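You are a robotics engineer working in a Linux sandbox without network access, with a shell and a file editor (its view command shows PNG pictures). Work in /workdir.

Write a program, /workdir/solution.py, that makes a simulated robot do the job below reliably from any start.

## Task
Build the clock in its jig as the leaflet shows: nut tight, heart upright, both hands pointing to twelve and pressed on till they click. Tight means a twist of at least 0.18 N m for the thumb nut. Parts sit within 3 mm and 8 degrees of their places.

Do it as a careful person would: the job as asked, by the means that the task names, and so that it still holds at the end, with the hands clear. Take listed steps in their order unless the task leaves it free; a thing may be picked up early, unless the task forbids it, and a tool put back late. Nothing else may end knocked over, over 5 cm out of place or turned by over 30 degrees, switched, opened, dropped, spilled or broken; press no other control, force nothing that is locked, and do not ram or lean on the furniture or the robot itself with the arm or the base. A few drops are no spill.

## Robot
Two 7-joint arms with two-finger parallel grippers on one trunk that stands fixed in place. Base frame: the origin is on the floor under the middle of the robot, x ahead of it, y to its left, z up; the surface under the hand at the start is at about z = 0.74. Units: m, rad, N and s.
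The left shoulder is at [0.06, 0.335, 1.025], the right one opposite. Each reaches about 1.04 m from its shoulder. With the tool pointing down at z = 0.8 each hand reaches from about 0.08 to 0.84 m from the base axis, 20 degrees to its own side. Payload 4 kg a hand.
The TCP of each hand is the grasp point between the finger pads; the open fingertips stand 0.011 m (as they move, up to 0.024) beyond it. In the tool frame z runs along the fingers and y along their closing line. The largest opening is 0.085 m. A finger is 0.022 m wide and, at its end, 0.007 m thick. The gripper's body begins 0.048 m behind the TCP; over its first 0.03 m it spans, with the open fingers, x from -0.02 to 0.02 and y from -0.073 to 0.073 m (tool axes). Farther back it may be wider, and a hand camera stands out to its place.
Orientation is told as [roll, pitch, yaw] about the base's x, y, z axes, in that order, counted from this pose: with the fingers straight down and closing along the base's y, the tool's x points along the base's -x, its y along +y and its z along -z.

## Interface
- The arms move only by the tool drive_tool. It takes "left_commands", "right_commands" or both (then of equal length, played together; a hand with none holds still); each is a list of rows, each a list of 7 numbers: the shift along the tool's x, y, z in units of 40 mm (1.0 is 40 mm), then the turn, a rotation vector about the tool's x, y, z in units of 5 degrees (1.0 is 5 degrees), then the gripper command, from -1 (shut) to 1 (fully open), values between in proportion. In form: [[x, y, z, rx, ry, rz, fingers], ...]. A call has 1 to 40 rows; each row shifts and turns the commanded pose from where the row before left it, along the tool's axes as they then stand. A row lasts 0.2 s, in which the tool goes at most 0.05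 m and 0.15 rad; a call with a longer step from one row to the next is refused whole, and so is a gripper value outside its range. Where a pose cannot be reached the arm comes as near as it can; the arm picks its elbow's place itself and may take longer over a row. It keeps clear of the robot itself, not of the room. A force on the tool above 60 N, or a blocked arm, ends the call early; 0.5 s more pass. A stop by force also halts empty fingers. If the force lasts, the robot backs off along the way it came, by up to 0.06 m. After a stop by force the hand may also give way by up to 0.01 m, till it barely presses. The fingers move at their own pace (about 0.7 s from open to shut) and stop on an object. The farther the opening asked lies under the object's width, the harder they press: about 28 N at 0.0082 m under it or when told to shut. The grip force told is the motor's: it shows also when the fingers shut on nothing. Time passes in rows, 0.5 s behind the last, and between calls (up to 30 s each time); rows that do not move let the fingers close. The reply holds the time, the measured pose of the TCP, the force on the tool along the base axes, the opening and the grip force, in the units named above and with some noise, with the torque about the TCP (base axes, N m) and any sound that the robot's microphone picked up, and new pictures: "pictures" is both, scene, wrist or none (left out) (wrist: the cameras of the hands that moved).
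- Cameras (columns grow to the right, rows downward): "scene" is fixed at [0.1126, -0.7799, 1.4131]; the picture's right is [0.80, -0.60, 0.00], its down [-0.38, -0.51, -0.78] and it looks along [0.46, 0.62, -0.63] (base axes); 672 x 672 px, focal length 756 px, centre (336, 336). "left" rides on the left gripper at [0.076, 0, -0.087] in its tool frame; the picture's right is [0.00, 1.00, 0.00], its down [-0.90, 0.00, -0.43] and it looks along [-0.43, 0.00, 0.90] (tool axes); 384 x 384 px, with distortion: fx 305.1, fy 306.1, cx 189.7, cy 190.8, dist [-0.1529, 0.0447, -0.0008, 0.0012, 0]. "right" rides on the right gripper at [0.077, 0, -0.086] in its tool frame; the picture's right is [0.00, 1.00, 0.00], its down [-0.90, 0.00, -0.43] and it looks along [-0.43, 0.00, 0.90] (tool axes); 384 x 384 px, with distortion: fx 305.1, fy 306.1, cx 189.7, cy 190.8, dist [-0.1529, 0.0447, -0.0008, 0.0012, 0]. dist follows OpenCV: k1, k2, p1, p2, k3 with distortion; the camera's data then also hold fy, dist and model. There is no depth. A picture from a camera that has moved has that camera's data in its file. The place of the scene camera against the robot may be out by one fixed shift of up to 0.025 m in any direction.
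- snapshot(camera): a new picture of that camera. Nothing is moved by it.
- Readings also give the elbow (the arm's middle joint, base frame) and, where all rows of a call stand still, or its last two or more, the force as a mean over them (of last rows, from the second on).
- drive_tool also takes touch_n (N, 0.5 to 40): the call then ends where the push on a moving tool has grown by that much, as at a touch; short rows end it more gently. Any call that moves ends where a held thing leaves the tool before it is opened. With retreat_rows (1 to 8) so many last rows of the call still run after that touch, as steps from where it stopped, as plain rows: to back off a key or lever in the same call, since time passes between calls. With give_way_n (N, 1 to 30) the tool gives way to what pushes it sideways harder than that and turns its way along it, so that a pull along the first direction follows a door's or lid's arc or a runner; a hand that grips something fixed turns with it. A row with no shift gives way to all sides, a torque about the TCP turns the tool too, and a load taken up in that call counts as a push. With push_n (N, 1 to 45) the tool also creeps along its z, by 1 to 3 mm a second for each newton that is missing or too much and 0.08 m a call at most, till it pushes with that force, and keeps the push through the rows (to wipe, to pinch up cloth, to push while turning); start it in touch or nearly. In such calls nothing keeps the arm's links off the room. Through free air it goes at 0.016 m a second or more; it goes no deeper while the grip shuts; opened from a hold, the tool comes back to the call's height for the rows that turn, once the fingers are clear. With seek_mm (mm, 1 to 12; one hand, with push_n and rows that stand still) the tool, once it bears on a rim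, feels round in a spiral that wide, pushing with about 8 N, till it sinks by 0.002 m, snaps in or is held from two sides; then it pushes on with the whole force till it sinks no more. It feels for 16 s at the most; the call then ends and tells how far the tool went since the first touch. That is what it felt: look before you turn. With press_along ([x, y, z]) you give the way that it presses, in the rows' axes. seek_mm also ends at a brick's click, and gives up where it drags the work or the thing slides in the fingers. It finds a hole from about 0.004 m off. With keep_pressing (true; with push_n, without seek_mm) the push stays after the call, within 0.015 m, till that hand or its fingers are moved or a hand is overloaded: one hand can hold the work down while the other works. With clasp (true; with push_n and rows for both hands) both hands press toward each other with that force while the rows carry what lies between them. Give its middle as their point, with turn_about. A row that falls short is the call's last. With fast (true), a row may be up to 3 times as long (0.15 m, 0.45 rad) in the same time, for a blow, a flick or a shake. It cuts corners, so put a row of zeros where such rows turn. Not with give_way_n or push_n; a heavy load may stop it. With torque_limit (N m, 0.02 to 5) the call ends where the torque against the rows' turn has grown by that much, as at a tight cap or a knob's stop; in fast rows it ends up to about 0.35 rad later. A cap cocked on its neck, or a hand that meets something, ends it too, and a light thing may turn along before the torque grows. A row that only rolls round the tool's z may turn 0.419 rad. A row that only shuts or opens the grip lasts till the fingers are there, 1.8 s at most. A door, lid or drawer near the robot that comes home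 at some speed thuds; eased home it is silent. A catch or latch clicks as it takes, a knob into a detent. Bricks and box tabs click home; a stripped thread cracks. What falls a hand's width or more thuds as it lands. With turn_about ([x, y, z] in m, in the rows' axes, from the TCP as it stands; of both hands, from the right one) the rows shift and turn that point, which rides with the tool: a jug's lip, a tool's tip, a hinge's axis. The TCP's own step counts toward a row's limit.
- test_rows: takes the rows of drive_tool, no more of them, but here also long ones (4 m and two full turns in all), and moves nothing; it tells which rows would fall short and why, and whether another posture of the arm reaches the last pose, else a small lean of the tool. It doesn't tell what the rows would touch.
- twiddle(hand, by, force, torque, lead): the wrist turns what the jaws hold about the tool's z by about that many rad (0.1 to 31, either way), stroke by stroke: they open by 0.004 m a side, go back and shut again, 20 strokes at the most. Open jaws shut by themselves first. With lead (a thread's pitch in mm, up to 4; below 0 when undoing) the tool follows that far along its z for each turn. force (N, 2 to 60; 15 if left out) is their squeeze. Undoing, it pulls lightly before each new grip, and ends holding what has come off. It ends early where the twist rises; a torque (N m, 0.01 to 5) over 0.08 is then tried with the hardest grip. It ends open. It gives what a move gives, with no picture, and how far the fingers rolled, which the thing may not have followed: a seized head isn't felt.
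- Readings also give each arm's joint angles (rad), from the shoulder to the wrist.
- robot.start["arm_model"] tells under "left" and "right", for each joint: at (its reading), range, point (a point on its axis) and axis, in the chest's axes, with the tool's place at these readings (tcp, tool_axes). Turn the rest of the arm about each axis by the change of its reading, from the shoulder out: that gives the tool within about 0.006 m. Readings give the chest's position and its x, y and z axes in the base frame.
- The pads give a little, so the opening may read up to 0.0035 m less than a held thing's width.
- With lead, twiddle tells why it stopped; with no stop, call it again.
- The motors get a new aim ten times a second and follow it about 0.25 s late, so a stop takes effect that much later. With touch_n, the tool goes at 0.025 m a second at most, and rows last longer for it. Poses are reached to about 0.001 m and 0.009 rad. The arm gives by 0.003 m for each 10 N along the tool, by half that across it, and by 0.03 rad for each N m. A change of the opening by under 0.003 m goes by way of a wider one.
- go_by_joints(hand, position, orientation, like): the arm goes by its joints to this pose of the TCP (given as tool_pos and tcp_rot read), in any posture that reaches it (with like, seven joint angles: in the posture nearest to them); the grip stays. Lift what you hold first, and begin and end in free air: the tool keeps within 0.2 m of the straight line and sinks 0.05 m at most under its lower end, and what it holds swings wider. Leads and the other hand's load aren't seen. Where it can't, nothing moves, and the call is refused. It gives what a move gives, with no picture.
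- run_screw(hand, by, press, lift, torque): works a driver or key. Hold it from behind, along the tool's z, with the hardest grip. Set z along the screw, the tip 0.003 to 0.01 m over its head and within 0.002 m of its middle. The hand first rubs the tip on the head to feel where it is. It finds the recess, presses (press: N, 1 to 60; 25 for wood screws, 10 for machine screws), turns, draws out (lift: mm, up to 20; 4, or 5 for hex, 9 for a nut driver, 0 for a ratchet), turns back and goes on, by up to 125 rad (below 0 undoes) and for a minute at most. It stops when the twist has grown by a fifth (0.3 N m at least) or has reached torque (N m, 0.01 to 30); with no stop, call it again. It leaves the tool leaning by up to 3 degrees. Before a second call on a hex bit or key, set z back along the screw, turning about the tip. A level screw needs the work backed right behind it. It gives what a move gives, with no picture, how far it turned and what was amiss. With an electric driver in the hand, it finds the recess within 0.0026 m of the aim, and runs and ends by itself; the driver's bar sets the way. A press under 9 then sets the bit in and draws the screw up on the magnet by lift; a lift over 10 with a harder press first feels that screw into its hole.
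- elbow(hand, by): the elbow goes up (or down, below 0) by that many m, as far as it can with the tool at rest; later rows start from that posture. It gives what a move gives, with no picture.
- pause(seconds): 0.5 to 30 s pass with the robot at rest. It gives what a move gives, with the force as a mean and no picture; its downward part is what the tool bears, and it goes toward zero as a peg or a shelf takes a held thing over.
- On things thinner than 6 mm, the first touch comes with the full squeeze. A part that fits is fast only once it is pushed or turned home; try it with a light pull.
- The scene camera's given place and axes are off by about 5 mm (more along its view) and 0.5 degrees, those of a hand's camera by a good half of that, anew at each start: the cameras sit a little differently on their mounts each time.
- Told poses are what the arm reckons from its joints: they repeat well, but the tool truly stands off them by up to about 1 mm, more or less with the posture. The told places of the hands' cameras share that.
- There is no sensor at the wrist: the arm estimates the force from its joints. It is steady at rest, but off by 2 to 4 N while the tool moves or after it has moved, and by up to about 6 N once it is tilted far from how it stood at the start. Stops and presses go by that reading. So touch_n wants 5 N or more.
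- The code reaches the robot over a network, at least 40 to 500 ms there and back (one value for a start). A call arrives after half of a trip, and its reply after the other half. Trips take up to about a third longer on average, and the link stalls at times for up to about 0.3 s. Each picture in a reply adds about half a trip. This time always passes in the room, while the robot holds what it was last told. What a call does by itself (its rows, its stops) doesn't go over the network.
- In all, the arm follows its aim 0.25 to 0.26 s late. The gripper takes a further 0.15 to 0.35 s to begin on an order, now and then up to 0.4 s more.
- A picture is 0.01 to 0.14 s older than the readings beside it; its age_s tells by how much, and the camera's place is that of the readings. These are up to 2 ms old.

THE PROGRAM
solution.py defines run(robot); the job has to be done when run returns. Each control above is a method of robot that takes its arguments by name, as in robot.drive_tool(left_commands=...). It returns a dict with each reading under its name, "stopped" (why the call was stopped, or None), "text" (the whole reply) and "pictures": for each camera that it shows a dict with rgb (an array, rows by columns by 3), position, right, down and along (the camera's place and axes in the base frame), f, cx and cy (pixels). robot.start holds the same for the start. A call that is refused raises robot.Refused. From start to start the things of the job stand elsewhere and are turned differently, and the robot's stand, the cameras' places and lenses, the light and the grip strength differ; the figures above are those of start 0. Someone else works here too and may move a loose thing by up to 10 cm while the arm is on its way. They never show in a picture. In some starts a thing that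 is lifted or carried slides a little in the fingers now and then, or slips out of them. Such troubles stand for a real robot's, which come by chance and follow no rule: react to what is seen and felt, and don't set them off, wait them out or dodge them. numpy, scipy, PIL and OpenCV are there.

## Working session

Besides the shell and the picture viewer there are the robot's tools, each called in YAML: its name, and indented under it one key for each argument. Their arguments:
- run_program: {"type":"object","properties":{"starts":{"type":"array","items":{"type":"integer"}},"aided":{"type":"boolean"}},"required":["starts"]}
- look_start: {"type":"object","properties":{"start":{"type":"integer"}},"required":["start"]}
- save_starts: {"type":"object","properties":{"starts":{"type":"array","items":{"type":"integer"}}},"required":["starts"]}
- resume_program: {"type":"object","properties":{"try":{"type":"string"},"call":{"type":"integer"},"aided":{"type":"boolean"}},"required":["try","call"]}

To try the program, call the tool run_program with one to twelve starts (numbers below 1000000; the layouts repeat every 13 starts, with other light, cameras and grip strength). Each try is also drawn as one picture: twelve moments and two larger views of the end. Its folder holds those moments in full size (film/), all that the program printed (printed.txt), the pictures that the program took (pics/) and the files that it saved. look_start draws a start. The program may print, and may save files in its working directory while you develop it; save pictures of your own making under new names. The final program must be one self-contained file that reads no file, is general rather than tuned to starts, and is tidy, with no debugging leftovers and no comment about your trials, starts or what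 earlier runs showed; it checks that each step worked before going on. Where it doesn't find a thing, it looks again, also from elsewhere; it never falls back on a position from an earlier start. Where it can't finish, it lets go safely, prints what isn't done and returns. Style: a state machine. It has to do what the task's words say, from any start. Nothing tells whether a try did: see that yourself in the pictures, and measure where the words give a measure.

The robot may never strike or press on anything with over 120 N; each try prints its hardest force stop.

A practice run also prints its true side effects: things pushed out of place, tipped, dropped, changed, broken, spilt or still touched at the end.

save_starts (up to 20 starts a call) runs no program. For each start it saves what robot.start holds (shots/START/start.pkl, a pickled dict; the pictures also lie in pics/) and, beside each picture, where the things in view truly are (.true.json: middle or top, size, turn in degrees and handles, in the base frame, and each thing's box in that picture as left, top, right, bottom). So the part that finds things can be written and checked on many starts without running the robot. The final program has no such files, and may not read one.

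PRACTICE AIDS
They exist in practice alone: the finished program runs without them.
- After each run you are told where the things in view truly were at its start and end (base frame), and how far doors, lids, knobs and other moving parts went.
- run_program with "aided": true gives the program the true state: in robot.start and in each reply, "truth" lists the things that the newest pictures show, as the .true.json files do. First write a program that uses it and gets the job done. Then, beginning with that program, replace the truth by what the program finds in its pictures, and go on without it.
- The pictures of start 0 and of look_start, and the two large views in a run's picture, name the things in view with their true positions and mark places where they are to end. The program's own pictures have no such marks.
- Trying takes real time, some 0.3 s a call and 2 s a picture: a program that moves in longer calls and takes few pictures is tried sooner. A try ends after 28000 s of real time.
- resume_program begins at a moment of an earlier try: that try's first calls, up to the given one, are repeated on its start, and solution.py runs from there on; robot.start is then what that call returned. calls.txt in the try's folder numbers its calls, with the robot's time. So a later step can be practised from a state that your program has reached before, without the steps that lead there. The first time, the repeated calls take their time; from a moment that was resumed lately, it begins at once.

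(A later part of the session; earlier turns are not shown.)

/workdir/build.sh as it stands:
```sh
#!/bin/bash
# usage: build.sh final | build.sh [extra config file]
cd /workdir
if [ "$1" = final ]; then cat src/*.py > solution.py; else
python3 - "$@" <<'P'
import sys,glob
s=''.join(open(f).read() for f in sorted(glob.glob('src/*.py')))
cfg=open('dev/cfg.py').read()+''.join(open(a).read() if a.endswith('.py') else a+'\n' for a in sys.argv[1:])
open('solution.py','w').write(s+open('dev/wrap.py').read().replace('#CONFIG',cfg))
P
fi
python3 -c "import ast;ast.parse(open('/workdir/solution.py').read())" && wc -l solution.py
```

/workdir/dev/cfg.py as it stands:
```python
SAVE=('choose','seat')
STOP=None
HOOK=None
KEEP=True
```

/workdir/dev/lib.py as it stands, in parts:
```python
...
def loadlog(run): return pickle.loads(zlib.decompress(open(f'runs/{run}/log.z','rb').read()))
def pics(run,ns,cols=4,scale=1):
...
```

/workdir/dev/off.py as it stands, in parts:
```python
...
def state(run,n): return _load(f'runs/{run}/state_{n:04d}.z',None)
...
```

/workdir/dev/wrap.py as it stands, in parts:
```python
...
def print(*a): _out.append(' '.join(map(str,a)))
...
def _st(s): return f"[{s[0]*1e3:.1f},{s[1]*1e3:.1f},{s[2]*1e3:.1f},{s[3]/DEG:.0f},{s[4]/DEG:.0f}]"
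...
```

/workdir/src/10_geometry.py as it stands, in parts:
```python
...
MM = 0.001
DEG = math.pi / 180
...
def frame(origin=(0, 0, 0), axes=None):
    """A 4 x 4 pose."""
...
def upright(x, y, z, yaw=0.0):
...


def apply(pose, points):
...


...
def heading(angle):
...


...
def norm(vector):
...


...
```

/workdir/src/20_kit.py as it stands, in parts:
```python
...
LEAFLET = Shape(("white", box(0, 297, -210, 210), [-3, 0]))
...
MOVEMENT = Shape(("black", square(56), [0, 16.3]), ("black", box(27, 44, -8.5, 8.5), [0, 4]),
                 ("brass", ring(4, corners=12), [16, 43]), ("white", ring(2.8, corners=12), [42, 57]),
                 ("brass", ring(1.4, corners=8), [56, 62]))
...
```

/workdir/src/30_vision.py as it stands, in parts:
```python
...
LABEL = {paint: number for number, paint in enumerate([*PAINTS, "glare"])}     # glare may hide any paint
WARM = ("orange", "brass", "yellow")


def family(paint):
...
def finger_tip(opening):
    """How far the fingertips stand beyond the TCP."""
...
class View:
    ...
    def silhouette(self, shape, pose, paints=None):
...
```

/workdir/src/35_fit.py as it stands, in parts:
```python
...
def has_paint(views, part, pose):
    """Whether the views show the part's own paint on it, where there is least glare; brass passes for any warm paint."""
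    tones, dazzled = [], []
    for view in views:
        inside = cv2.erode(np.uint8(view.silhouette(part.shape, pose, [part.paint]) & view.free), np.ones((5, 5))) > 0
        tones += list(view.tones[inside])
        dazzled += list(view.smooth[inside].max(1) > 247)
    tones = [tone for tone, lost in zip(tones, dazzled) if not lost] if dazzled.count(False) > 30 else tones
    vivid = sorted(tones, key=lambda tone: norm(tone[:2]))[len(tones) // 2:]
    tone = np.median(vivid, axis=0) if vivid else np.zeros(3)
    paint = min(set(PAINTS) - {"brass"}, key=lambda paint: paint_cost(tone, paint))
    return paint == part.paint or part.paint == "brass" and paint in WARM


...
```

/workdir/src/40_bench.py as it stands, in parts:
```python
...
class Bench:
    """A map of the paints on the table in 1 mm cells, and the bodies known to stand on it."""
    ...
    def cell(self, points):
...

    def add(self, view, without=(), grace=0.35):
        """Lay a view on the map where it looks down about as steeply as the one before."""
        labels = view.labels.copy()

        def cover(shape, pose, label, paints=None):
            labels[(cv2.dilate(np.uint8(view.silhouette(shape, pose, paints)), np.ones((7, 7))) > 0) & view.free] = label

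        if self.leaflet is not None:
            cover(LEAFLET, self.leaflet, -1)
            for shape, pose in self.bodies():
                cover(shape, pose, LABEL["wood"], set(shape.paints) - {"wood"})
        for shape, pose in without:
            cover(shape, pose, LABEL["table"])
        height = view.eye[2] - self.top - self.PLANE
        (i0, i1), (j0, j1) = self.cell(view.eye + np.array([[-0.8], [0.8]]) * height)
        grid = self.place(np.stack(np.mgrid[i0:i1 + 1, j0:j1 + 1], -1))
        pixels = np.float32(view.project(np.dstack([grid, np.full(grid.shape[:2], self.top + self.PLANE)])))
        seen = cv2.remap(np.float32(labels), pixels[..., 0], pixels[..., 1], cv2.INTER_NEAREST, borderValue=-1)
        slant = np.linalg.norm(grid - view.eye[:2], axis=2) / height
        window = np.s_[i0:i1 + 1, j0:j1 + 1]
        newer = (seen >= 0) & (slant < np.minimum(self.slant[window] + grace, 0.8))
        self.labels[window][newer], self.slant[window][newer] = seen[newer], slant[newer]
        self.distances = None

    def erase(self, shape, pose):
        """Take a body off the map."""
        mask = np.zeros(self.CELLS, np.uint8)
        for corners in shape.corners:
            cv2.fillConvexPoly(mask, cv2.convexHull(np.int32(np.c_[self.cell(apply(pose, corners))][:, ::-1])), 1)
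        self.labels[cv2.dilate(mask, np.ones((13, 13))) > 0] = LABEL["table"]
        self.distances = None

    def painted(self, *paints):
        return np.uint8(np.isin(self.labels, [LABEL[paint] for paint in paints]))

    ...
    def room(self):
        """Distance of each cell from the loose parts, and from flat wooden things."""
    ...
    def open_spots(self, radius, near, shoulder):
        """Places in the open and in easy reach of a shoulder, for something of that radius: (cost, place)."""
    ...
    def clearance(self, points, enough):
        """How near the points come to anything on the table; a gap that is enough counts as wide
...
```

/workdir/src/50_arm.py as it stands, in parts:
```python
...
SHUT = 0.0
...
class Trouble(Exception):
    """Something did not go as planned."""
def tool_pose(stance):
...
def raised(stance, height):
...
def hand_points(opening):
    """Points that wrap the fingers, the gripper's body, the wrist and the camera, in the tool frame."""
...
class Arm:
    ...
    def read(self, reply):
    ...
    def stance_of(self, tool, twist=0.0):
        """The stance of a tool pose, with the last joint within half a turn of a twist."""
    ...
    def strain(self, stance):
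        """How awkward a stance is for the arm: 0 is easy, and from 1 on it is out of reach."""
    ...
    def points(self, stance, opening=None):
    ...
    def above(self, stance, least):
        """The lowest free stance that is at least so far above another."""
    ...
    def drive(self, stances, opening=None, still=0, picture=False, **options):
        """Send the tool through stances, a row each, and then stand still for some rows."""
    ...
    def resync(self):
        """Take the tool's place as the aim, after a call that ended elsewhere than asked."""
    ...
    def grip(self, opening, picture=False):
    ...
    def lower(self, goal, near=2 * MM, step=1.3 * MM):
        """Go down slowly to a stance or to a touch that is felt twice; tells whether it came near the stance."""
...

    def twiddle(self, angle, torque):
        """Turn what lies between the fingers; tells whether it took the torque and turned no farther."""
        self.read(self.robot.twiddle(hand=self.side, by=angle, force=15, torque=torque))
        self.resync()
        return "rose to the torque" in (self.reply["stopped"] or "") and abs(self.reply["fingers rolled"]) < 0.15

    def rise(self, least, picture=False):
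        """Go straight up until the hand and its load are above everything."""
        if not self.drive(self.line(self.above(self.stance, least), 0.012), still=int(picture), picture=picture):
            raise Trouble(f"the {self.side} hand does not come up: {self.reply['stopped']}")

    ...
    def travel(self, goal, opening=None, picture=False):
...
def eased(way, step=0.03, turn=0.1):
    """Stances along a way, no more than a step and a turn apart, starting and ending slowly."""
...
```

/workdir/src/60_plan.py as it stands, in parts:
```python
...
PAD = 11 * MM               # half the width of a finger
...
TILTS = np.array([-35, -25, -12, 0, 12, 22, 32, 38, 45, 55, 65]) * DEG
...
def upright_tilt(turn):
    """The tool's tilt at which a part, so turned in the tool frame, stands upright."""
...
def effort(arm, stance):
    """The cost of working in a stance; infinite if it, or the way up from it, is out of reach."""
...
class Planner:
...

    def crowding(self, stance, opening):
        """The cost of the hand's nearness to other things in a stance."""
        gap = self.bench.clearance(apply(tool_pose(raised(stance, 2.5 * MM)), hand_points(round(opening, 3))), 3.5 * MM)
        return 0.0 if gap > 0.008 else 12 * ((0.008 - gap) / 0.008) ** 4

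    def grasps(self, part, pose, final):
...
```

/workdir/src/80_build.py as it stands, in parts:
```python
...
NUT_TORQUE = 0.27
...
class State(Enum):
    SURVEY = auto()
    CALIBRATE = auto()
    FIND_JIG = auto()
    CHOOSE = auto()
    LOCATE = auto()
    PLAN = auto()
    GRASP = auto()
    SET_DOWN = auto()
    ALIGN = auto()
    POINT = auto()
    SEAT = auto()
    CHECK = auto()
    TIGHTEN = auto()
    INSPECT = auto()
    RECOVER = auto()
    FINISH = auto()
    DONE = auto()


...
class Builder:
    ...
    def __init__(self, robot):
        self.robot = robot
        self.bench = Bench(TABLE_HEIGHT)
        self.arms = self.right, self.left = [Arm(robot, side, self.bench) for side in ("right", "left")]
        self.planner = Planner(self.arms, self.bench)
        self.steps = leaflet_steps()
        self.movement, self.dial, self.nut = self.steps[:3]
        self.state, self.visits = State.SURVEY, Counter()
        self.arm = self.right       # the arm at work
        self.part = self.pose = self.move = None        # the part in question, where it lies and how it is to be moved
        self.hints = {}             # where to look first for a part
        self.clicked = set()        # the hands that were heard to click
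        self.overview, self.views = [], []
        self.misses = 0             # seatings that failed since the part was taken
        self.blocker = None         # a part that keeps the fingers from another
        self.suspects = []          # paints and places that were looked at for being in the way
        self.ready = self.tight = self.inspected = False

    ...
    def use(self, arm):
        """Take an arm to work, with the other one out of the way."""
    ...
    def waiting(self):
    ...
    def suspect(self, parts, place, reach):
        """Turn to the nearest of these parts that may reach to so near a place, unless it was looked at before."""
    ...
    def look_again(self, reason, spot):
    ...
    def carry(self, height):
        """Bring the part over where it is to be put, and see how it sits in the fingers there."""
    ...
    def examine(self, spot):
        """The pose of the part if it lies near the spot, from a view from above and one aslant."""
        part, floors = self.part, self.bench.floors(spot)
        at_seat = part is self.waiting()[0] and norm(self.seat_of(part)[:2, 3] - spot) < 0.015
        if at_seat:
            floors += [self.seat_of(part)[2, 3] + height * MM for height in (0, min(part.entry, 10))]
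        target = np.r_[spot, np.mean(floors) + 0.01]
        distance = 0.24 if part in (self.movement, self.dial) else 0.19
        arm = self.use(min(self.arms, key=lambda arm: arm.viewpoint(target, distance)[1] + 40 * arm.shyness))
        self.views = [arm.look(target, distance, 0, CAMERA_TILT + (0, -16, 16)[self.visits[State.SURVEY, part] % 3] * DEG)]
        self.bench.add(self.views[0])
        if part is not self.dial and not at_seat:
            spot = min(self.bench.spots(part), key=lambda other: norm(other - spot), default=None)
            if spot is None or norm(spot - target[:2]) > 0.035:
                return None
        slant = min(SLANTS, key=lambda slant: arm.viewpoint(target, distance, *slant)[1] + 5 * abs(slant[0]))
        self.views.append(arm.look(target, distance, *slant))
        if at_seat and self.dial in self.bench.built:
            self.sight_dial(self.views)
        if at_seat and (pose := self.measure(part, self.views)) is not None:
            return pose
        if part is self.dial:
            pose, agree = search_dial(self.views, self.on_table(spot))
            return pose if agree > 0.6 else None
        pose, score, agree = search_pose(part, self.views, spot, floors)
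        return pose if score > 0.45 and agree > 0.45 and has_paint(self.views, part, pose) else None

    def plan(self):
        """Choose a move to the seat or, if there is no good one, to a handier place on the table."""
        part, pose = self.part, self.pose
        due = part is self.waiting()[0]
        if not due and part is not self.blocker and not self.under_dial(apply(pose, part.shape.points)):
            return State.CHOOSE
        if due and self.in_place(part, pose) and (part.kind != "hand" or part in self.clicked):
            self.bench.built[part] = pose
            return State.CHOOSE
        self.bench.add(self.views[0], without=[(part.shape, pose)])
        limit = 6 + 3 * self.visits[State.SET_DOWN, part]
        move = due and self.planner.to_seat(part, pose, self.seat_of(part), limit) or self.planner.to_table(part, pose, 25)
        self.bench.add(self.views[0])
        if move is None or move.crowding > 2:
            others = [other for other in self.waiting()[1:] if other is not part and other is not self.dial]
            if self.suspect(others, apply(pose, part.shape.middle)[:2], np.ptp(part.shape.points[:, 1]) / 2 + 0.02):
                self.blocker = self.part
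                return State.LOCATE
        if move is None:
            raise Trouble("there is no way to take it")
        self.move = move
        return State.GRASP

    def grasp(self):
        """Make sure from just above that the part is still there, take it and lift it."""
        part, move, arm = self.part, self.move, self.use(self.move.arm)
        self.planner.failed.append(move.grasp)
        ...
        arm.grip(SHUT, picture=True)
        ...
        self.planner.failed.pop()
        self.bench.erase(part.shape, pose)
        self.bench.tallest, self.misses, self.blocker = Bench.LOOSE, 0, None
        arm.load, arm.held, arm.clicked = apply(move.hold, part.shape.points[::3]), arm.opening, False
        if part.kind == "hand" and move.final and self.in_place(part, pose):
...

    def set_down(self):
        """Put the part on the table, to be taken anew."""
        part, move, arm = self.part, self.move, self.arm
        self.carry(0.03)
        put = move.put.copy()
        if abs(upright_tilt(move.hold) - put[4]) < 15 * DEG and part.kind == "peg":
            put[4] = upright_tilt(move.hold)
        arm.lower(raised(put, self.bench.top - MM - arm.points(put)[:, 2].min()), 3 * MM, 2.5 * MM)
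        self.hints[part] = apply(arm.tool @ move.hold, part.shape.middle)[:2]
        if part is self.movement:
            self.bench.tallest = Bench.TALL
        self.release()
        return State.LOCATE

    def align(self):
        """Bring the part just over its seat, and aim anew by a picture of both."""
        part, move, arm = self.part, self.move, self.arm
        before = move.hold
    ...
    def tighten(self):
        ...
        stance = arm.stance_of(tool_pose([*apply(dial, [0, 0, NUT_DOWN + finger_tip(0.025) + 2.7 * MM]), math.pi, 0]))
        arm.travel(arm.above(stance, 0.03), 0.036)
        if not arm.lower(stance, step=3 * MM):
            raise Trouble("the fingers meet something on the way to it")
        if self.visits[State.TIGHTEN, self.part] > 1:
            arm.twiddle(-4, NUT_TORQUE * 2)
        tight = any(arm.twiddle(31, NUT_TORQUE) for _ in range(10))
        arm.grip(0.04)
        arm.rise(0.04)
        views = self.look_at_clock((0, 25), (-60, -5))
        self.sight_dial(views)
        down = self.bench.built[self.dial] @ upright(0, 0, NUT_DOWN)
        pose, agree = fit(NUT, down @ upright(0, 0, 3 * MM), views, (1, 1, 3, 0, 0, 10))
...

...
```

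```bash
cd /workdir && for s in 33 34 35 36 37 38 39 40 41 42 43; do echo S$s; grep "twiddle\|TIGHTEN\|fit NUT" runs/017_start$s/debug.txt | grep -v "fit NUT.*740\." | sed -e "s/{'hand.*'by': \([-0-9]*\),.*} /by\1 /" -e 's/F \[[^]]*\]//' -e 's/fingers rolled/r/' -e 's/the turning ended://' | cut -c4-190; done | head -120
```

```text
S33
#78 fit NUT (613.4,-180.2,791.7 yaw-4.0 lean0.0) ag 0.95 d[ 0.1 -0.1  0.3] w[ 0.   0.  -4.6]
#81 t339.8 twiddle by31 [ 613.8 -180.1  810.5]  op 0.0375 r: 15.708 | strokes: 6
#82 t399.6 twiddle by31 [ 614.2 -180.5  810.2]  op 0.0375 r: 12.566 | strokes: 5
#83 t463.3 twiddle by31 [ 613.3 -179.8  810.4]  op 0.0357 r: 10.175 | strokes: 6 | stopped: the twist at the wrist rose to the torque asked for
#84 t475.1 twiddle by31 [ 613.7 -179.6  810.4]  op 0.0357 r: 0.035 | strokes: 2 | stopped: the twist at the wrist rose to the torque asked for
#88 fit NUT (612.6,-180.0,785.0 yaw-3.6 lean0.0) ag 0.71 d[-0.1  0.7 -3. ] w[ 0.   0.  -3.8]
S34
#65 fit NUT (763.3,-240.3,739.7 yaw-9.7 lean0.1) ag 0.93 d[-0.2  0.   0. ] w[-0.   0.  -0.3]
#72 fit NUT (616.1,-280.1,791.3 yaw0.4 lean0.0) ag 0.88 d[-0.1  0.2  0.3] w[ 0.   0.  -0.2]
#75 t304.6 twiddle by31 [ 614.1 -280.3  809.6]  op 0.0374 r: 15.882 | strokes: 6
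#76 t365.2 twiddle by31 [ 614.9 -281.   809.1]  op 0.0371 r: 6.597 | strokes: 6
#77 t443.5 twiddle by31 [ 614.6 -280.7  809.5]  op 0.0355 r: 14.835 | strokes: 7 | stopped: the twist at the wrist rose to the torque asked for
#78 t455.2 twiddle by31 [ 614.5 -279.9  809.6]  op 0.0355 r: 0.035 | strokes: 2 | stopped: the twist at the wrist rose to the torque asked for
#82 fit NUT (615.4,-280.5,785.0 yaw-0.1 lean0.0) ag 0.69 d[ 0.   0.2 -2.9] w[ 0.   0.  -0.6]
S35
#87 fit NUT (511.5,289.3,739.9 yaw3.9 lean0.0) ag 0.95 d[-0.6 -1.2 -0.1] w[-0.  -0.   0.6]
#89 fit NUT (511.8,288.4,739.8 yaw6.1 lean0.3) ag 0.92 d[ 0.5 -0.6  0. ] w[-0.  -0.   1.8]
#96 fit NUT (613.1,-79.2,787.7 yaw0.1 lean0.0) ag 0.89 d[-0.4 -0.1 -0.4] w[ 0.   0.  -0.9]
#100 t394.9 twiddle by31 [614.6 -79.1 809.5]  op 0.0364 r: 15.359 | strokes: 6
#101 t466.4 twiddle by31 [614.4 -79.3 809.4]  op 0.0356 r: 15.708 | strokes: 6
#102 t516.9 twiddle by31 [613.5 -79.4 809.6]  op 0.0356 r: 7.208 | strokes: 5 | stopped: the twist at the wrist rose to the torque asked for
#103 t528.3 twiddle by31 [613.6 -79.6 809.8]  op 0.0356 r: 0.017 | strokes: 2 | stopped: the twist at the wrist rose to the torque asked for
#107 fit NUT (615.0,-79.1,785.8 yaw4.3 lean0.0) ag 0.67 d[ 0.1  0.3 -1.6] w[0.  0.  6.4]
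S36
#116 fit NUT (565.5,280.8,739.6 yaw36.0 lean0.3) ag 0.94 d[-0.1  0.2  0. ] w[ 0. -0.  2.]
#123 fit NUT (613.2,-179.6,790.4 yaw0.7 lean0.0) ag 0.73 d[-0.2 -0.7 -0.7] w[ 0.  0. -1.]
#126 t481.4 twiddle by31 [ 613.7 -179.1  810.9]  op 0.0351 r: 15.533 | strokes: 6
#127 t554.2 twiddle by31 [ 613.3 -179.4  809.6]  op 0.0351 r: 15.882 | strokes: 6
#128 t602.5 twiddle by31 [ 614.2 -179.5  809.8]  op 0.0351 r: 6.336 | strokes: 5 | stopped: the twist at the wrist rose to the torque asked for
#129 t614.3 twiddle by31 [ 614.4 -179.5  810. ]  op 0.0356 r: 0.035 | strokes: 2 | stopped: the twist at the wrist rose to the torque asked for
#133 fit NUT (613.0,-179.9,785.5 yaw1.3 lean0.0) ag 0.72 d[-0.3  0.5 -2.5] w[0.  0.  1.2]
S37
#71 fit NUT (615.7,-281.7,791.7 yaw-3.4 lean0.0) ag 0.90 d[0.3 0.2 0.7] w[ 0.   0.  -1.6]
#74 t312.7 twiddle by31 [ 613.8 -279.7  811.6]  op 0.0363 r: 15.882 | strokes: 6
#75 t384.3 twiddle by31 [ 613.6 -280.3  810.8]  op 0.0357 r: 15.708 | strokes: 6
#76 t432.6 twiddle by31 [ 614.1 -280.1  811.3]  op 0.0357 r: 6.51 | strokes: 5 | stopped: the twist at the wrist rose to the torque asked for
#77 t444.2 twiddle by31 [ 614.  -280.1  811.4]  op 0.0357 r: 0.035 | strokes: 2 | stopped: the twist at the wrist rose to the torque asked for
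#81 fit NUT (614.9,-281.7,785.3 yaw-7.8 lean0.0) ag 0.76 d[-0.2 -0.1 -2.5] w[ 0.   0.  -6.1]
S38
#57 fit NUT (745.3,-51.6,739.9 yaw-2.1 lean0.1) ag 0.96 d[-0.3  0.   0. ] w[ 0.   0.  -0.4]
#64 fit NUT (614.5,-180.1,790.7 yaw0.3 lean0.0) ag 0.87 d[ 0.1 -0.4  0.1] w[0. 0. 1.]
#67 t282.4 twiddle by31 [ 614.8 -180.4  810.4]  op 0.0365 r: 15.708 | strokes: 6
#68 t353.6 twiddle by31 [ 613.6 -180.5  809.5]  op 0.0355 r: 15.708 | strokes: 6
#69 t402.9 twiddle by31 [ 613.8 -180.3  809.1]  op 0.0355 r: 6.353 | strokes: 5 | stopped: the twist at the wrist rose to the torque asked for
#70 t414.9 twiddle by31 [ 613.7 -180.   809.2]  op 0.0355 r: 0.017 | strokes: 2 | stopped: the twist at the wrist rose to the torque asked for
#74 fit NUT (614.9,-180.4,786.4 yaw5.4 lean0.0) ag 0.69 d[ 0.5  0.4 -1.2] w[0.  0.  7.4]
S39
#86 fit NUT (614.5,-180.5,791.3 yaw-1.3 lean0.0) ag 0.78 d[ 0.1 -0.3  0. ] w[ 0.   0.  -1.6]
#89 t340.9 twiddle by31 [ 613.6 -179.6  809.9]  op 0.0355 r: 15.708 | strokes: 6
#90 t412.5 twiddle by31 [ 614.7 -180.2  810.2]  op 0.0355 r: 15.708 | strokes: 6
#91 t451.7 twiddle by31 [ 614.2 -180.2  810. ]  op 0.0359 r: 5.585 | strokes: 4 | stopped: the twist at the wrist rose to the torque asked for
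#92 t473.7 twiddle by31 [ 613.9 -179.8  810.4]  op 0.0365 r: 0.035 | strokes: 2 | stopped: the twist at the wrist rose to the torque asked for
#96 fit NUT (613.8,-180.0,784.9 yaw1.2 lean0.0) ag 0.75 d[-0.1  0.6 -3. ] w[0.  0.  0.9]
S40
#59 fit NUT (752.1,-279.0,739.9 yaw37.5 lean0.1) ag 0.98 d[ 0.4 -0.   0. ] w[0.  0.  2.8]
#66 fit NUT (615.1,-180.1,790.5 yaw0.8 lean0.0) ag 0.90 d[-0.1  0.3 -0.2] w[0.  0.  0.3]
#69 t307.2 twiddle by31 [ 614.1 -180.3  811.6]  op 0.0357 r: 15.533 | strokes: 6
#70 t378.6 twiddle by31 [ 613.5 -179.8  812.3]  op 0.0357 r: 15.708 | strokes: 6
#71 t427.1 twiddle by31 [ 613.8 -180.4  813.7]  op 0.0357 r: 6.51 | strokes: 5 | stopped: the twist at the wrist rose to the torque asked for
#72 t438.9 twiddle by31 [ 613.3 -180.2  813.8]  op 0.0357 r: 0.017 | strokes: 2 | stopped: the twist at the wrist rose to the torque asked for
#76 fit NUT (614.9,-180.8,785.5 yaw3.8 lean0.0) ag 0.73 d[ 0.   0.4 -2.3] w[0.  0.  4.1]
S41
#94 fit NUT (664.6,-29.9,791.3 yaw0.2 lean0.0) ag 0.93 d[-0.1 -0.1 -0. ] w[0.  0.  0.7]
#97 t401.1 twiddle by31 [664.1 -29.8 811.2]  op 0.038 r: 15.01 | strokes: 6
#98 t461.1 twiddle by31 [663.4 -30.4 811.4]  op 0.038 r: 12.566 | strokes: 5
#99 t527.1 twiddle by31 [663.6 -30.8 810.2]  op 0.0377 r: 10.681 | strokes: 6 | stopped: the twist at the wrist rose to the torque asked for
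#100 t538.8 twiddle by31 [663.9 -30.9 810.6]  op 0.0357 r: 0.035 | strokes: 2 | stopped: the twist at the wrist rose to the torque asked for
#104 fit NUT (664.2,-29.5,786.2 yaw7.0 lean0.0) ag 0.85 d[-0.   0.3 -2.5] w[0.  0.  6.8]
S42
#82 fit NUT (523.2,-131.6,739.9 yaw33.9 lean0.0) ag 0.96 d[ 0.1  0.2 -0.1] w[0.  0.  0.9]
#92 fit NUT (613.7,-280.1,790.6 yaw2.1 lean0.0) ag 0.91 d[ 0.2 -0.6 -0. ] w[0.  0.  1.4]
#95 t364.3 twiddle by31 [ 614.8 -280.2  810.2]  op 0.0357 r: 15.882 | strokes: 6
#96 t437.2 twiddle by31 [ 614. -281.  810.]  op 0.0357 r: 15.708 | strokes: 6
#97 t485.1 twiddle by31 [ 614.1 -280.7  809.9]  op 0.0357 r: 6.51 | strokes: 5 | stopped: the twist at the wrist rose to the torque asked for
#98 t521.8 twiddle by31 [ 614.8 -281.1  810.7]  op 0.0357 r: 3.718 | strokes: 5 | stopped: the twist at the wrist rose to the torque asked for
#99 t559.3 twiddle by31 [ 613.7 -280.5  811.4]  op 0.036 r: 3.735 | strokes: 5 | stopped: the twist at the wrist rose to the torque asked for
#100 t602.4 twiddle by31 [ 613.4 -280.2  812.4]  op 0.0357 r: 3.072 | strokes: 6 | stopped: the twist at the wrist rose to the torque asked for
#101 t645.0 twiddle by31 [ 613.9 -280.8  813.4]  op 0.036 r: 3.072 | strokes: 6 | stopped: the twist at the wrist rose to the torque asked for
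#102 t681.7 twiddle by31 [ 613.9 -280.7  814.2]  op 0.036 r: 2.758 | strokes: 5 | stopped: the twist at the wrist rose to the torque asked for
#103 t703.0 twiddle by31 [ 615.6 -281.3  818.5]  op 0.0053 r: 1.92 | strokes: 2 | stopped: the grip shut on nothing
#104 t764.3 twiddle by31 [ 614.6 -279.9  819.8]  op 0.0127 r: 15.708 | strokes: 6
#108 fit NUT (613.4,-279.6,785.0 yaw9.8 lean0.0) ag 0.65 d[ 0.  -0.2 -2.5] w[0.  0.  8.9]
HTEN thumb nut: it is not down and tight
#113 t808.7 twiddle by-4 [ 613.8 -279.5  811.1]  op 0.0384 r: -3.997 | strokes: 3
#114 t823.8 twiddle by31 [ 613.9 -279.5  811.4]  op 0.0381 r: 0.785 | strokes: 2 | stopped: the twist at the wrist rose to the torque asked for
#115 t895.6 twiddle by31 [ 613.6 -278.9  813.1]  op 0.0369 r: 8.482 | strokes: 9 | stopped: the twist at the wrist rose to the torque asked for
#116 t929.1 twiddle by31 [ 613.1 -279.1  813.8]  op 0.036 r: 2.147 | strokes: 5 | stopped: the twist at the wrist rose to the torque asked for
#117 t943.5 twiddle by31 [ 612.6 -278.9  814.6]  op 0.0375 r: 0.716 | strokes: 2 | stopped: the twist at the wrist rose to the torque asked for
#118 t974.0 twiddle by31 [ 614.6 -280.5  818.4]  op 0.0047 r: 2.81 | strokes: 3 | stopped: the grip shut on nothing
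#119 t1035.1 twiddle by31 [ 613.4 -280.1  819.4]  op 0.0127 r: 15.708 | strokes: 6
#120 t1106.5 twiddle by31 [ 614.  -280.2  820.8]  op 0.0127 r: 15.708 | strokes: 6
#121 t1177.6 twiddle by31 [ 614.3 -280.7  822.5]  op 0.0127 r: 15.708 | strokes: 6
#122 t1247.8 twiddle by31 [ 613.9 -280.   823.5]  op 0.0127 r: 15.533 | strokes: 6
#123 t1312.5 twiddle by31 [ 613.9 -279.6  824.4]  op 0.0127 r: 10.577 | strokes: 6
#127 fit NUT (613.4,-280.3,784.5 yaw6.5 lean0.0) ag 0.64 d[-0.1 -0.1 -2.9] w[0.  0.  6.5]
HTEN thumb nut: it is not down and tight
#132 t1355.0 twiddle by-4 [ 613.8 -279.7  810.9]  op 0.0381 r: -3.997 | strokes: 3
#133 t1370.5 twiddle by31 [ 614.1 -279.6  810.6]  op 0.0381 r: 0.785 | strokes: 2 | stopped: the twist at the wrist rose to the torque asked for
#134 t1408.7 twiddle by31 [ 613.8 -279.7  811.2]  op 0.036 r: 5.341 | strokes: 5 | stopped: the twist at the wrist rose to the torque asked for
#135 t1442.5 twiddle by31 [ 612.9 -278.8  811.8]  op 0.036 r: 2.129 | strokes: 5 | stopped: the twist at the wrist rose to the torque asked for
#136 t1457.0 twiddle by31 [ 613.1 -279.6  812.1]  op 0.0375 r: 0.785 | strokes: 2 | stopped: the twist at the wrist rose to the torque asked for
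#137 t1499.9 twiddle by31 [ 613.3 -279.3  812.8]  op 0.036 r: 3.648 | strokes: 6 | stopped: the twist at the wrist rose to the torque asked for
#138 t1535.2 twiddle by31 [ 613.6 -279.6  813.2]  op 0.0357 r: 2.758 | strokes: 5 | stopped: the twist at the wrist rose to the torque asked for
#139 t1571.6 twiddle by31 [ 613.5 -279.1  814.2]  op 0.036 r: 2.793 | strokes: 5 | stopped: the twist at the wrist rose to the torque asked for
#140 t1607.2 twiddle by31 [ 614.5 -281.1  818.2]  op 0.0047 r: 2.147 | strokes: 4 | stopped: the grip shut on nothing
#141 t1667.6 twiddle by31 [ 613.3 -279.8  819.9]  op 0.0127 r: 15.184 | strokes: 6
#142 t1738.4 twiddle by31 [ 612.4 -280.7  821.3]  op 0.0127 r: 15.708 | strokes: 6
#146 fit NUT (613.2,-280.2,784.6 yaw3.3 lean0.0) ag 0.71 d[-0.1 -0.2 -2.8] w[0.  0.  3.2]
HTEN thumb nut: it is not down and tight
#151 t1781.2 twiddle by-4 [ 614.  -279.2  812.3]  op 0.0375 r: -3.997 | strokes: 3
#152 t1796.2 twiddle by31 [ 614.2 -279.2  812.7]  op 0.0375 r: 0.785 | strokes: 2 | stopped: the twist at the wrist rose to the torque asked for
#153 t1807.4 twiddle by31 [ 614.5 -278.7  812.9]  op 0.036 r: 0.035 | strokes: 2 | stopped: the twist at the wrist rose to the torque asked for
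#157 fit NUT (613.2,-280.1,784.2 yaw4.6 lean0.0) ag 0.68 d[-0.2 -0.1 -3.2] w[0.  0.  4.7]
S43
#358 fit NUT (769.9,180.3,739.9 yaw8.5 lean0.0) ag 0.94 d[ 0.6 -1.6 -0.1] w[ 0.  -0.  -0.1]
#367 fit NUT (614.3,-180.3,790.4 yaw-1.5 lean0.0) ag 0.76 d[ 0.1  0.4 -2.9] w[ 0.   0.  -0.3]
#371 t1224.3 twiddle by31 [ 613.7 -178.9  815.7]  op 0.0355 r: 15.533 | strokes: 6
#372 t1295.1 twiddle by31 [ 614.8 -179.5  816.4]  op 0.0355 r: 15.708 | strokes: 6
#373 t1339.5 twiddle by31 [ 615.4 -177.7  820.8]  op 0.0047 r: 6.283 | strokes: 3 | stopped: the grip shut on nothing
```

```bash
cd /workdir && cat > /tmp/ed.py <<'E'
exec(open('/workdir/dev/ed.py').read())
# A
sub(F,'''        inside = cv2.erode(np.uint8(view.silhouette(part.shape, pose, [part.paint]) & view.free), np.ones((5, 5))) > 0
''','''        own, other = (view.silhouette(part.shape, pose, paints) for paints in ({part.paint}, set(part.shape.paints) - {part.paint}))
        inside = cv2.erode(np.uint8(own & ~other & view.free), np.ones((5, 5))) > 0
''')
# B, C
between(B,'    def add(self, view','        height = view.eye[2]','''    def add(self, view, without=(), carried=(), grace=0.35):
        """Lay a view on the map where it looks down about as steeply as the one before.

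        The clock is drawn as plain wood, the bodies to go without as table, and those carried not at all.
        """
        labels = view.labels.copy()

        def cover(shape, pose, label, paints=None, spared=()):
            mask = cv2.dilate(np.uint8(view.silhouette(shape, pose, paints)), np.ones((7, 7))) > 0
            labels[mask & view.free & ~view.painted(*spared)] = label

        if self.leaflet is not None:
            cover(LEAFLET, self.leaflet, -1)
            for shape, pose in self.bodies():
                cover(shape, pose, LABEL["wood"], set(shape.paints) - {"wood"}, VIVID * (shape is MOVEMENT))
        for bodies, label in ((without, LABEL["table"]), (carried, -1)):
            for shape, pose in bodies:
                cover(shape, pose, label)
''')
sub(V,'''WARM = ("orange", "brass", "yellow")
''','''WARM = ("orange", "brass", "yellow")
VIVID = ("red", "green", "teal", "blue", "purple", "pink")
''')
between(B,'    def erase(self','    def painted','''    def draw(self, shape, pose, paint):
        """Paint a body's place on the map, with a margin."""
        mask = np.zeros(self.CELLS, np.uint8)
        for corners in shape.corners:
            cv2.fillConvexPoly(mask, cv2.convexHull(np.int32(np.c_[self.cell(apply(pose, corners))][:, ::-1])), 1)
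        self.labels[cv2.dilate(mask, np.ones((13, 13))) > 0] = LABEL[paint]
        self.distances = None

''')
sub(BU,'''        self.bench.erase(part.shape, pose)
        self.bench.tallest, self.misses, self.blocker = Bench.LOOSE, 0, None
''','''        self.bench.draw(part.shape, pose, "table")
        if part in (self.movement, self.dial):
            self.bench.tallest = Bench.LOOSE
        self.misses, self.blocker = 0, None
''')
between(BU,'    def set_down(self','        self.hints[part] = apply(arm.tool','''    def set_down(self):
        """Put the part on the table, to be taken anew, unless something is seen or felt to lie there."""
        part, move, arm = self.part, self.move, self.arm
        view, seen = self.carry(0.03)
        wary = seen and self.visits[State.RECOVER, part] < 5
        put = move.put.copy()
        if abs(upright_tilt(move.hold) - put[4]) < 15 * DEG and part.kind == "peg":
            put[4] = upright_tilt(move.hold)
        put = raised(put, self.bench.top - MM - arm.points(put)[:, 2].min())
        if wary:
            self.bench.add(view, carried=[(part.shape, arm.tool @ move.hold)])
            if self.bench.room()[0][self.bench.cell(arm.points(put, move.width)[-len(arm.load):])].min() < 2 * MM:
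                raise Trouble("something lies where it was to be put")
        if not arm.lower(put, 3 * MM, 2.5 * MM) and wary and arm.tool[2, 3] - put[2] > 10 * MM:
            self.bench.draw(part.shape, arm.tool @ move.hold, "glare")
            raise Trouble("it meets something on the way to the table")
''')
sub(BU,"arm.points(put, move.width)[-len(arm.load):]","apply(tool_pose(put), arm.load)")
sub(BU,'''        self.bench.built[part] = pose
        return State.CHOOSE

    def tighten''','''        self.bench.built[part] = pose
        if part is self.movement:
            self.bench.add(views[0])
        return State.CHOOSE

    def tighten''')
# E
between(A,'    def twiddle(self','    def rise','''    def twiddle(self, angle, torque):
        """Turn what lies between the fingers; tells whether the twist rose to the torque, and how far they rolled."""
        self.read(self.robot.twiddle(hand=self.side, by=angle, force=15, torque=torque))
        self.resync()
        return "rose to the torque" in (self.reply["stopped"] or ""), self.reply["fingers rolled"]

''')
between(BU,'        arm.travel(arm.above(stance, 0.03), 0.036)','        arm.grip(0.04)','''        arm.travel(arm.above(stance, 0.03), 0.036)
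        stops, tight = 0, False
        for _ in range(10):
            arm.grip(0.036)
            if not arm.lower(np.r_[stance[:3], arm.stance[3:]], step=3 * MM):
                raise Trouble("the fingers meet something on the way to it")
            stopped, rolled = arm.twiddle(31, NUT_TORQUE)
            stops = stops + 1 if stopped else 0
            if tight := stopped and (rolled < 0.15 or stops == 3):      # a weak grip slips on a tight nut
                break
''')
E
python3 /tmp/ed.py; grep -n "erase" src/*.py dev/wrap.py; grep -h "rose to the torque" runs/01[0-6]_*/debug.txt | grep -o "rolled: [0-9.]*" | sort | uniq -c | sort -k3 -n | awk '{printf "%s×%s ",$1,$3}'; grep -l "by': -4" runs/*/debug.txt
```

```text
1×0.017 22×0.035 4×0.052 1×0.803 1×1.833 1×2.478 1×3.299 1×3.456 1×3.84 1×4.049 1×4.8 1×5.934 1×6.336 9×6.51 1×6.685 1×7.522 1×7.592 1×8.814 1×8.988 1×9.006 3×9.652 1×10.105 1×10.908 1×11.694 1×12.846 runs/017_start42/debug.txt
runs/017_start43/debug.txt
```

```bash
cd /workdir && cat > /tmp/ed.py <<'E'
exec(open('/workdir/dev/ed.py').read())
sub(PL,'''    def crowding(self, stance, opening):
        """The cost of the hand's nearness to other things in a stance."""
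        gap = self.bench.clearance(apply(tool_pose(raised(stance, 2.5 * MM)), hand_points(round(opening, 3))), 3.5 * MM)
        return 0.0 if gap > 0.008 else 12 * ((0.008 - gap) / 0.008) ** 4
''','''    def nearness(self, points):
        """The cost of the points' nearness to other things."""
        gap = self.bench.clearance(points, 3.5 * MM)
        return 0.0 if gap > 0.008 else 12 * ((0.008 - gap) / 0.008) ** 4

    def crowding(self, stance, opening):
        return self.nearness(apply(tool_pose(raised(stance, 2.5 * MM)), hand_points(round(opening, 3))))
''')
open('/workdir/'+PL,'a').write('''
    def pull(self, part, pose):
        """The best way to lay shut fingers on a part and draw it toward the open, if there is one: (arm, from, to)."""
        points = apply(pose, part.shape.wire)
        top = points[points[:, 2] > points[:, 2].max() - 1.5 * MM].mean(0)
        if part.kind in ("movement", "dial") or points[:, 2].min() > self.bench.top + 3 * MM:
            return None
        spots = np.array([spot for _, spot in self.bench.open_spots(part.shape.radius, top[:2], self.arms[0].shoulder)])
        shifts = [0.07 * heading(angle * DEG) for angle in range(0, 360, 20)]
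        _, shift = min((max(self.nearness(points + shift * share + 4 * MM * Z) for share in (0.25, 0.5, 0.75, 1))
                        + 20 * np.linalg.norm(spots - (top + shift)[:2], axis=1).min(), tuple(shift)) for shift in shifts)
        best, limit = None, 6
        for arm, yaw, tilt in itertools.product(self.arms, np.arange(24) * 15 * DEG, TILTS):
            axes = tool_pose([0, 0, 0, yaw, tilt])[:3, :3]
            first = arm.stance_of(frame(top - axes @ [-PAD * np.sign(tilt), 0, finger_tip(SHUT)], axes))
            way = [first + np.r_[shift, 0, 0] * share for share in (0, 0.25, 0.5, 0.75, 1)]
            cost = max(effort(arm, first), effort(arm, way[-1])) + arm.shyness
            if cost < limit and (cost := cost + max(self.crowding(stance, SHUT) for stance in way)) < limit:
                best, limit = (arm, first, way[-1]), cost
        return best
''')
sub(BU,"    GRASP = auto()\n","    DRAG = auto()\n    GRASP = auto()\n")
between(BU,'        self.bench.add(self.views[0])\n        if move is None or move.crowding > 2:','        if move is None:\n','''        cramped = (move is None or move.crowding > 6) and self.visits[State.DRAG, part] < 3
        self.pull = self.planner.pull(part, pose) if cramped else None
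        self.bench.add(self.views[0])
        if move is None or move.crowding > 2:
            others = [other for other in self.waiting()[1:] if other is not part and other is not self.dial]
            if self.suspect(others, apply(pose, part.shape.middle)[:2], np.ptp(part.shape.points[:, 1]) / 2 + 0.02):
                self.blocker = self.part
                return State.LOCATE
        if self.pull:
            return State.DRAG
''')
sub(BU,'''    def grasp(self):
''','''    def drag(self):
        """Lay the shut fingers on a part that they cannot get round, and draw it toward the open."""
        arm, first, last = self.pull
        self.use(arm).travel(arm.above(first, 0.04), SHUT)
        if not arm.lower(raised(first, -3 * MM), near=7 * MM, step=2 * MM):
            raise Trouble("the fingers meet something on the way to it")
        z = max(arm.tool[2, 3], first[2] - MM) - 2.5 * MM
        arm.drive(eased([arm.stance, np.r_[first[:2], z, first[3:]], np.r_[last[:2], z, last[3:]]], 0.005))
        arm.rise(0.03)
        return self.look_again("was drawn aside", apply(self.pose, self.part.shape.middle) + (last - first)[:3])

    def grasp(self):
''')
sub(BU,'''        self.hints = {}             # where''','''        self.pull = None            # how it is to be drawn out of a tight place
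        self.hints = {}             # where''')
E
python3 /tmp/ed.py
cat > /tmp/a.py <<'E'
exec(open('dev/off.py').read())
b=state('017_start36',306)
part=b.steps[-2]; pose=upright(0.8586,0.095,0.74,33.5*DEG)
b.bench.draw(part.shape,pose,'table')
t=time.time(); p=b.planner.pull(part,pose); print(time.time()-t,p[0].side,_st(p[1]),_st(p[2]),p[0].strain(p[1]),b.planner.crowding(p[1],0))
E
python3 /tmp/a.py; ./build.sh "RESUME=('017_start36',306)"
```

```text
0.17523622512817383 left [854.0,103.0,774.9,120,45] [784.0,103.0,774.9,120,45] 0.0 0.0024601766635554724
2065 solution.py
```

resume_program:
  try: "017_start36"
  call: 306
  aided: false

```text
start 36: the program ran to its end; ended at 1670 s after 139 calls; force stops 0; side effects: none; picture: runs/018_start36/film.png
truly, at the start (base frame, m): clock movement middle [0.537, -0.049, 0.771], turned 71.0 degrees; clock dial middle [0.569, -0.53, 0.749], turned -95.0 degrees; round peg middle [0.772, 0.172, 0.752], turned 177.0 degrees; heart peg middle [0.439, 0.149, 0.751], turned 32.0 degrees; round peg middle [0.493, -0.126, 0.752], turned 98.0 degrees; round peg middle [0.661, -0.019, 0.752], turned 175.0 degrees; square peg middle [0.727, 0.111, 0.751], turned 48.0 degrees; round peg middle [0.727, -0.039, 0.752], turned -63.0 degrees; round peg middle [0.447, -0.05, 0.752], turned 5.0 degrees; square peg middle [0.666, 0.029, 0.749], turned -168.0 degrees; round peg middle [0.753, 0.249, 0.752], turned 44.0 degrees; square peg middle [0.811, 0.221, 0.751], turned -40.0 degrees; round peg middle [0.481, 0.102, 0.752], turned 117.0 degrees; round peg middle [0.732, 0.158, 0.752], turned 7.0 degrees; thumb nut middle [0.567, 0.281, 0.744], turned 5.0 degrees; hour hand middle [0.874, 0.105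, 0.745], turned -57.0 degrees
truly, at the end (base frame, m): clock movement middle [0.622, -0.18, 0.781], turned -90.0 degrees; clock dial middle [0.614, -0.18, 0.775], turned -91.0 degrees; round peg middle [0.545, -0.139, 0.779], turned 146.0 degrees; heart peg middle [0.694, -0.181, 0.778], turned -91.0 degrees; round peg middle [0.653, -0.25, 0.779], turned 82.0 degrees; round peg middle [0.655, -0.111, 0.779], turned 173.0 degrees; square peg middle [0.534, -0.179, 0.778], turned 90.0 degrees; round peg middle [0.544, -0.219, 0.779], turned -76.0 degrees; round peg middle [0.683, -0.221, 0.779], turned -12.0 degrees; square peg middle [0.615, -0.1, 0.778], turned 180.0 degrees; round peg middle [0.684, -0.141, 0.779], turned 12.0 degrees; square peg middle [0.613, -0.26, 0.778], turned -90.0 degrees; round peg middle [0.573, -0.249, 0.779], turned 87.0 degrees; round peg middle [0.575, -0.11, 0.779], turned -24.0 degrees; thumb nut middle [0.614, -0.18, 0.789], turned -59.0 degrees; hour hand middle [0.845, 0.104, 0.748], turned -77.0 degrees
PLAN hour hand: there is no way to take it
PLAN hour hand: there is no way to take it
PLAN hour hand: there is no way to take it
PLAN hour hand: there is no way to take it
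PLAN hour hand: there is no way to take it
PLAN hour hand: there is no way to take it
PLAN hour hand: there is no way to take it
Not done: fit the hour hand, fit the minute hand
calls 445 cpu 30 built 15
```

```bash
cd /workdir && head -40 runs/018_start36/debug.txt | cut -c1-200; cat > /tmp/a.py <<'E'
exec(open('dev/off.py').read())
L=loadlog('018_start36'); print([(l['n'],l['tag'][:4]) for l in L][:20])
pics('018_start36',[l['n'] for l in L][:8],4,0.75)
E
python3 /tmp/a.py
```

```text
#306 t0 locate hour hand (1611)
   #308 search hour hand (858.7,94.8,740.0 yaw33.4 lean0.0) iou 0.94 ag 1.00 paint True 0.5s
#308 t1191.0 plan hour hand (1618)
#308 t1191.0 drag hour hand (1619)
the hour hand was drawn aside
#312 t1205.9 locate hour hand (1636)
   #317 search hour hand (833.6,95.1,740.0 yaw37.1 lean0.0) iou 0.93 ag 0.94 paint True 0.5s
#317 t1227.4 plan hour hand (1658)
#317 t1227.4 drag hour hand (1659)
the hour hand was drawn aside
#321 t1243.6 locate hour hand (1676)
   #326 search hour hand (878.2,88.2,740.0 yaw104.1 lean0.0) iou 0.91 ag 0.86 paint True 0.5s
#326 t1265.5 plan hour hand (1700)
#326 t1265.5 drag hour hand (1700)
the hour hand was drawn aside
#331 t1284.7 locate hour hand (1723)
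#335 t1303.6 survey hour hand (1743)
#344 t1333.0 locate hour hand (1779)
#347 t1343.4 survey hour hand (1791)
#357 t1374.6 locate hour hand (1832)
   #361 search hour hand (854.9,87.8,747.9 yaw102.7 lean90.0) iou 0.88 ag 0.92 paint True 0.7s
#361 t1388.1 plan hour hand (1850)
PLAN hour hand: there is no way to take it
#361 t1388.1 recover hour hand (1850)
#364 t1394.9 locate hour hand (1858)
   #366 search hour hand (854.6,87.6,748.2 yaw102.6 lean90.0) iou 0.91 ag 0.95 paint True 0.6s
#366 t1400.9 plan hour hand (1866)
PLAN hour hand: there is no way to take it
#366 t1400.9 recover hour hand (1867)
#369 t1407.6 locate hour hand (1875)
   #374 search hour hand (854.4,87.8,747.9 yaw103.8 lean90.0) iou 0.84 ag 0.82 paint True 0.7s
#374 t1430.4 plan hour hand (1904)
PLAN hour hand: there is no way to take it
#374 t1430.4 recover hour hand (1904)
#377 t1438.0 locate hour hand (1913)
   #382 search hour hand (854.4,88.2,747.9 yaw105.8 lean90.0) iou 0.78 ag 0.69 paint True 0.8s
#382 t1461.7 plan hour hand (1942)
PLAN hour hand: there is no way to take it
#382 t1461.7 recover hour hand (1943)
#385 t1468.5 locate hour hand (1951)
[(307, 'loca'), (308, 'loca'), (314, 'loca'), (316, 'loca'), (317, 'loca'), (323, 'loca'), (325, 'loca'), (326, 'loca'), (333, 'loca'), (335, 'loca'), (336, 'surv'), (337, 'surv'), (338, 'surv'), (339, 'surv'), (341, 'surv'), (342, 'surv'), (343, 'surv'), (344, 'surv'), (347, 'loca'), (348, 'surv')]
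```

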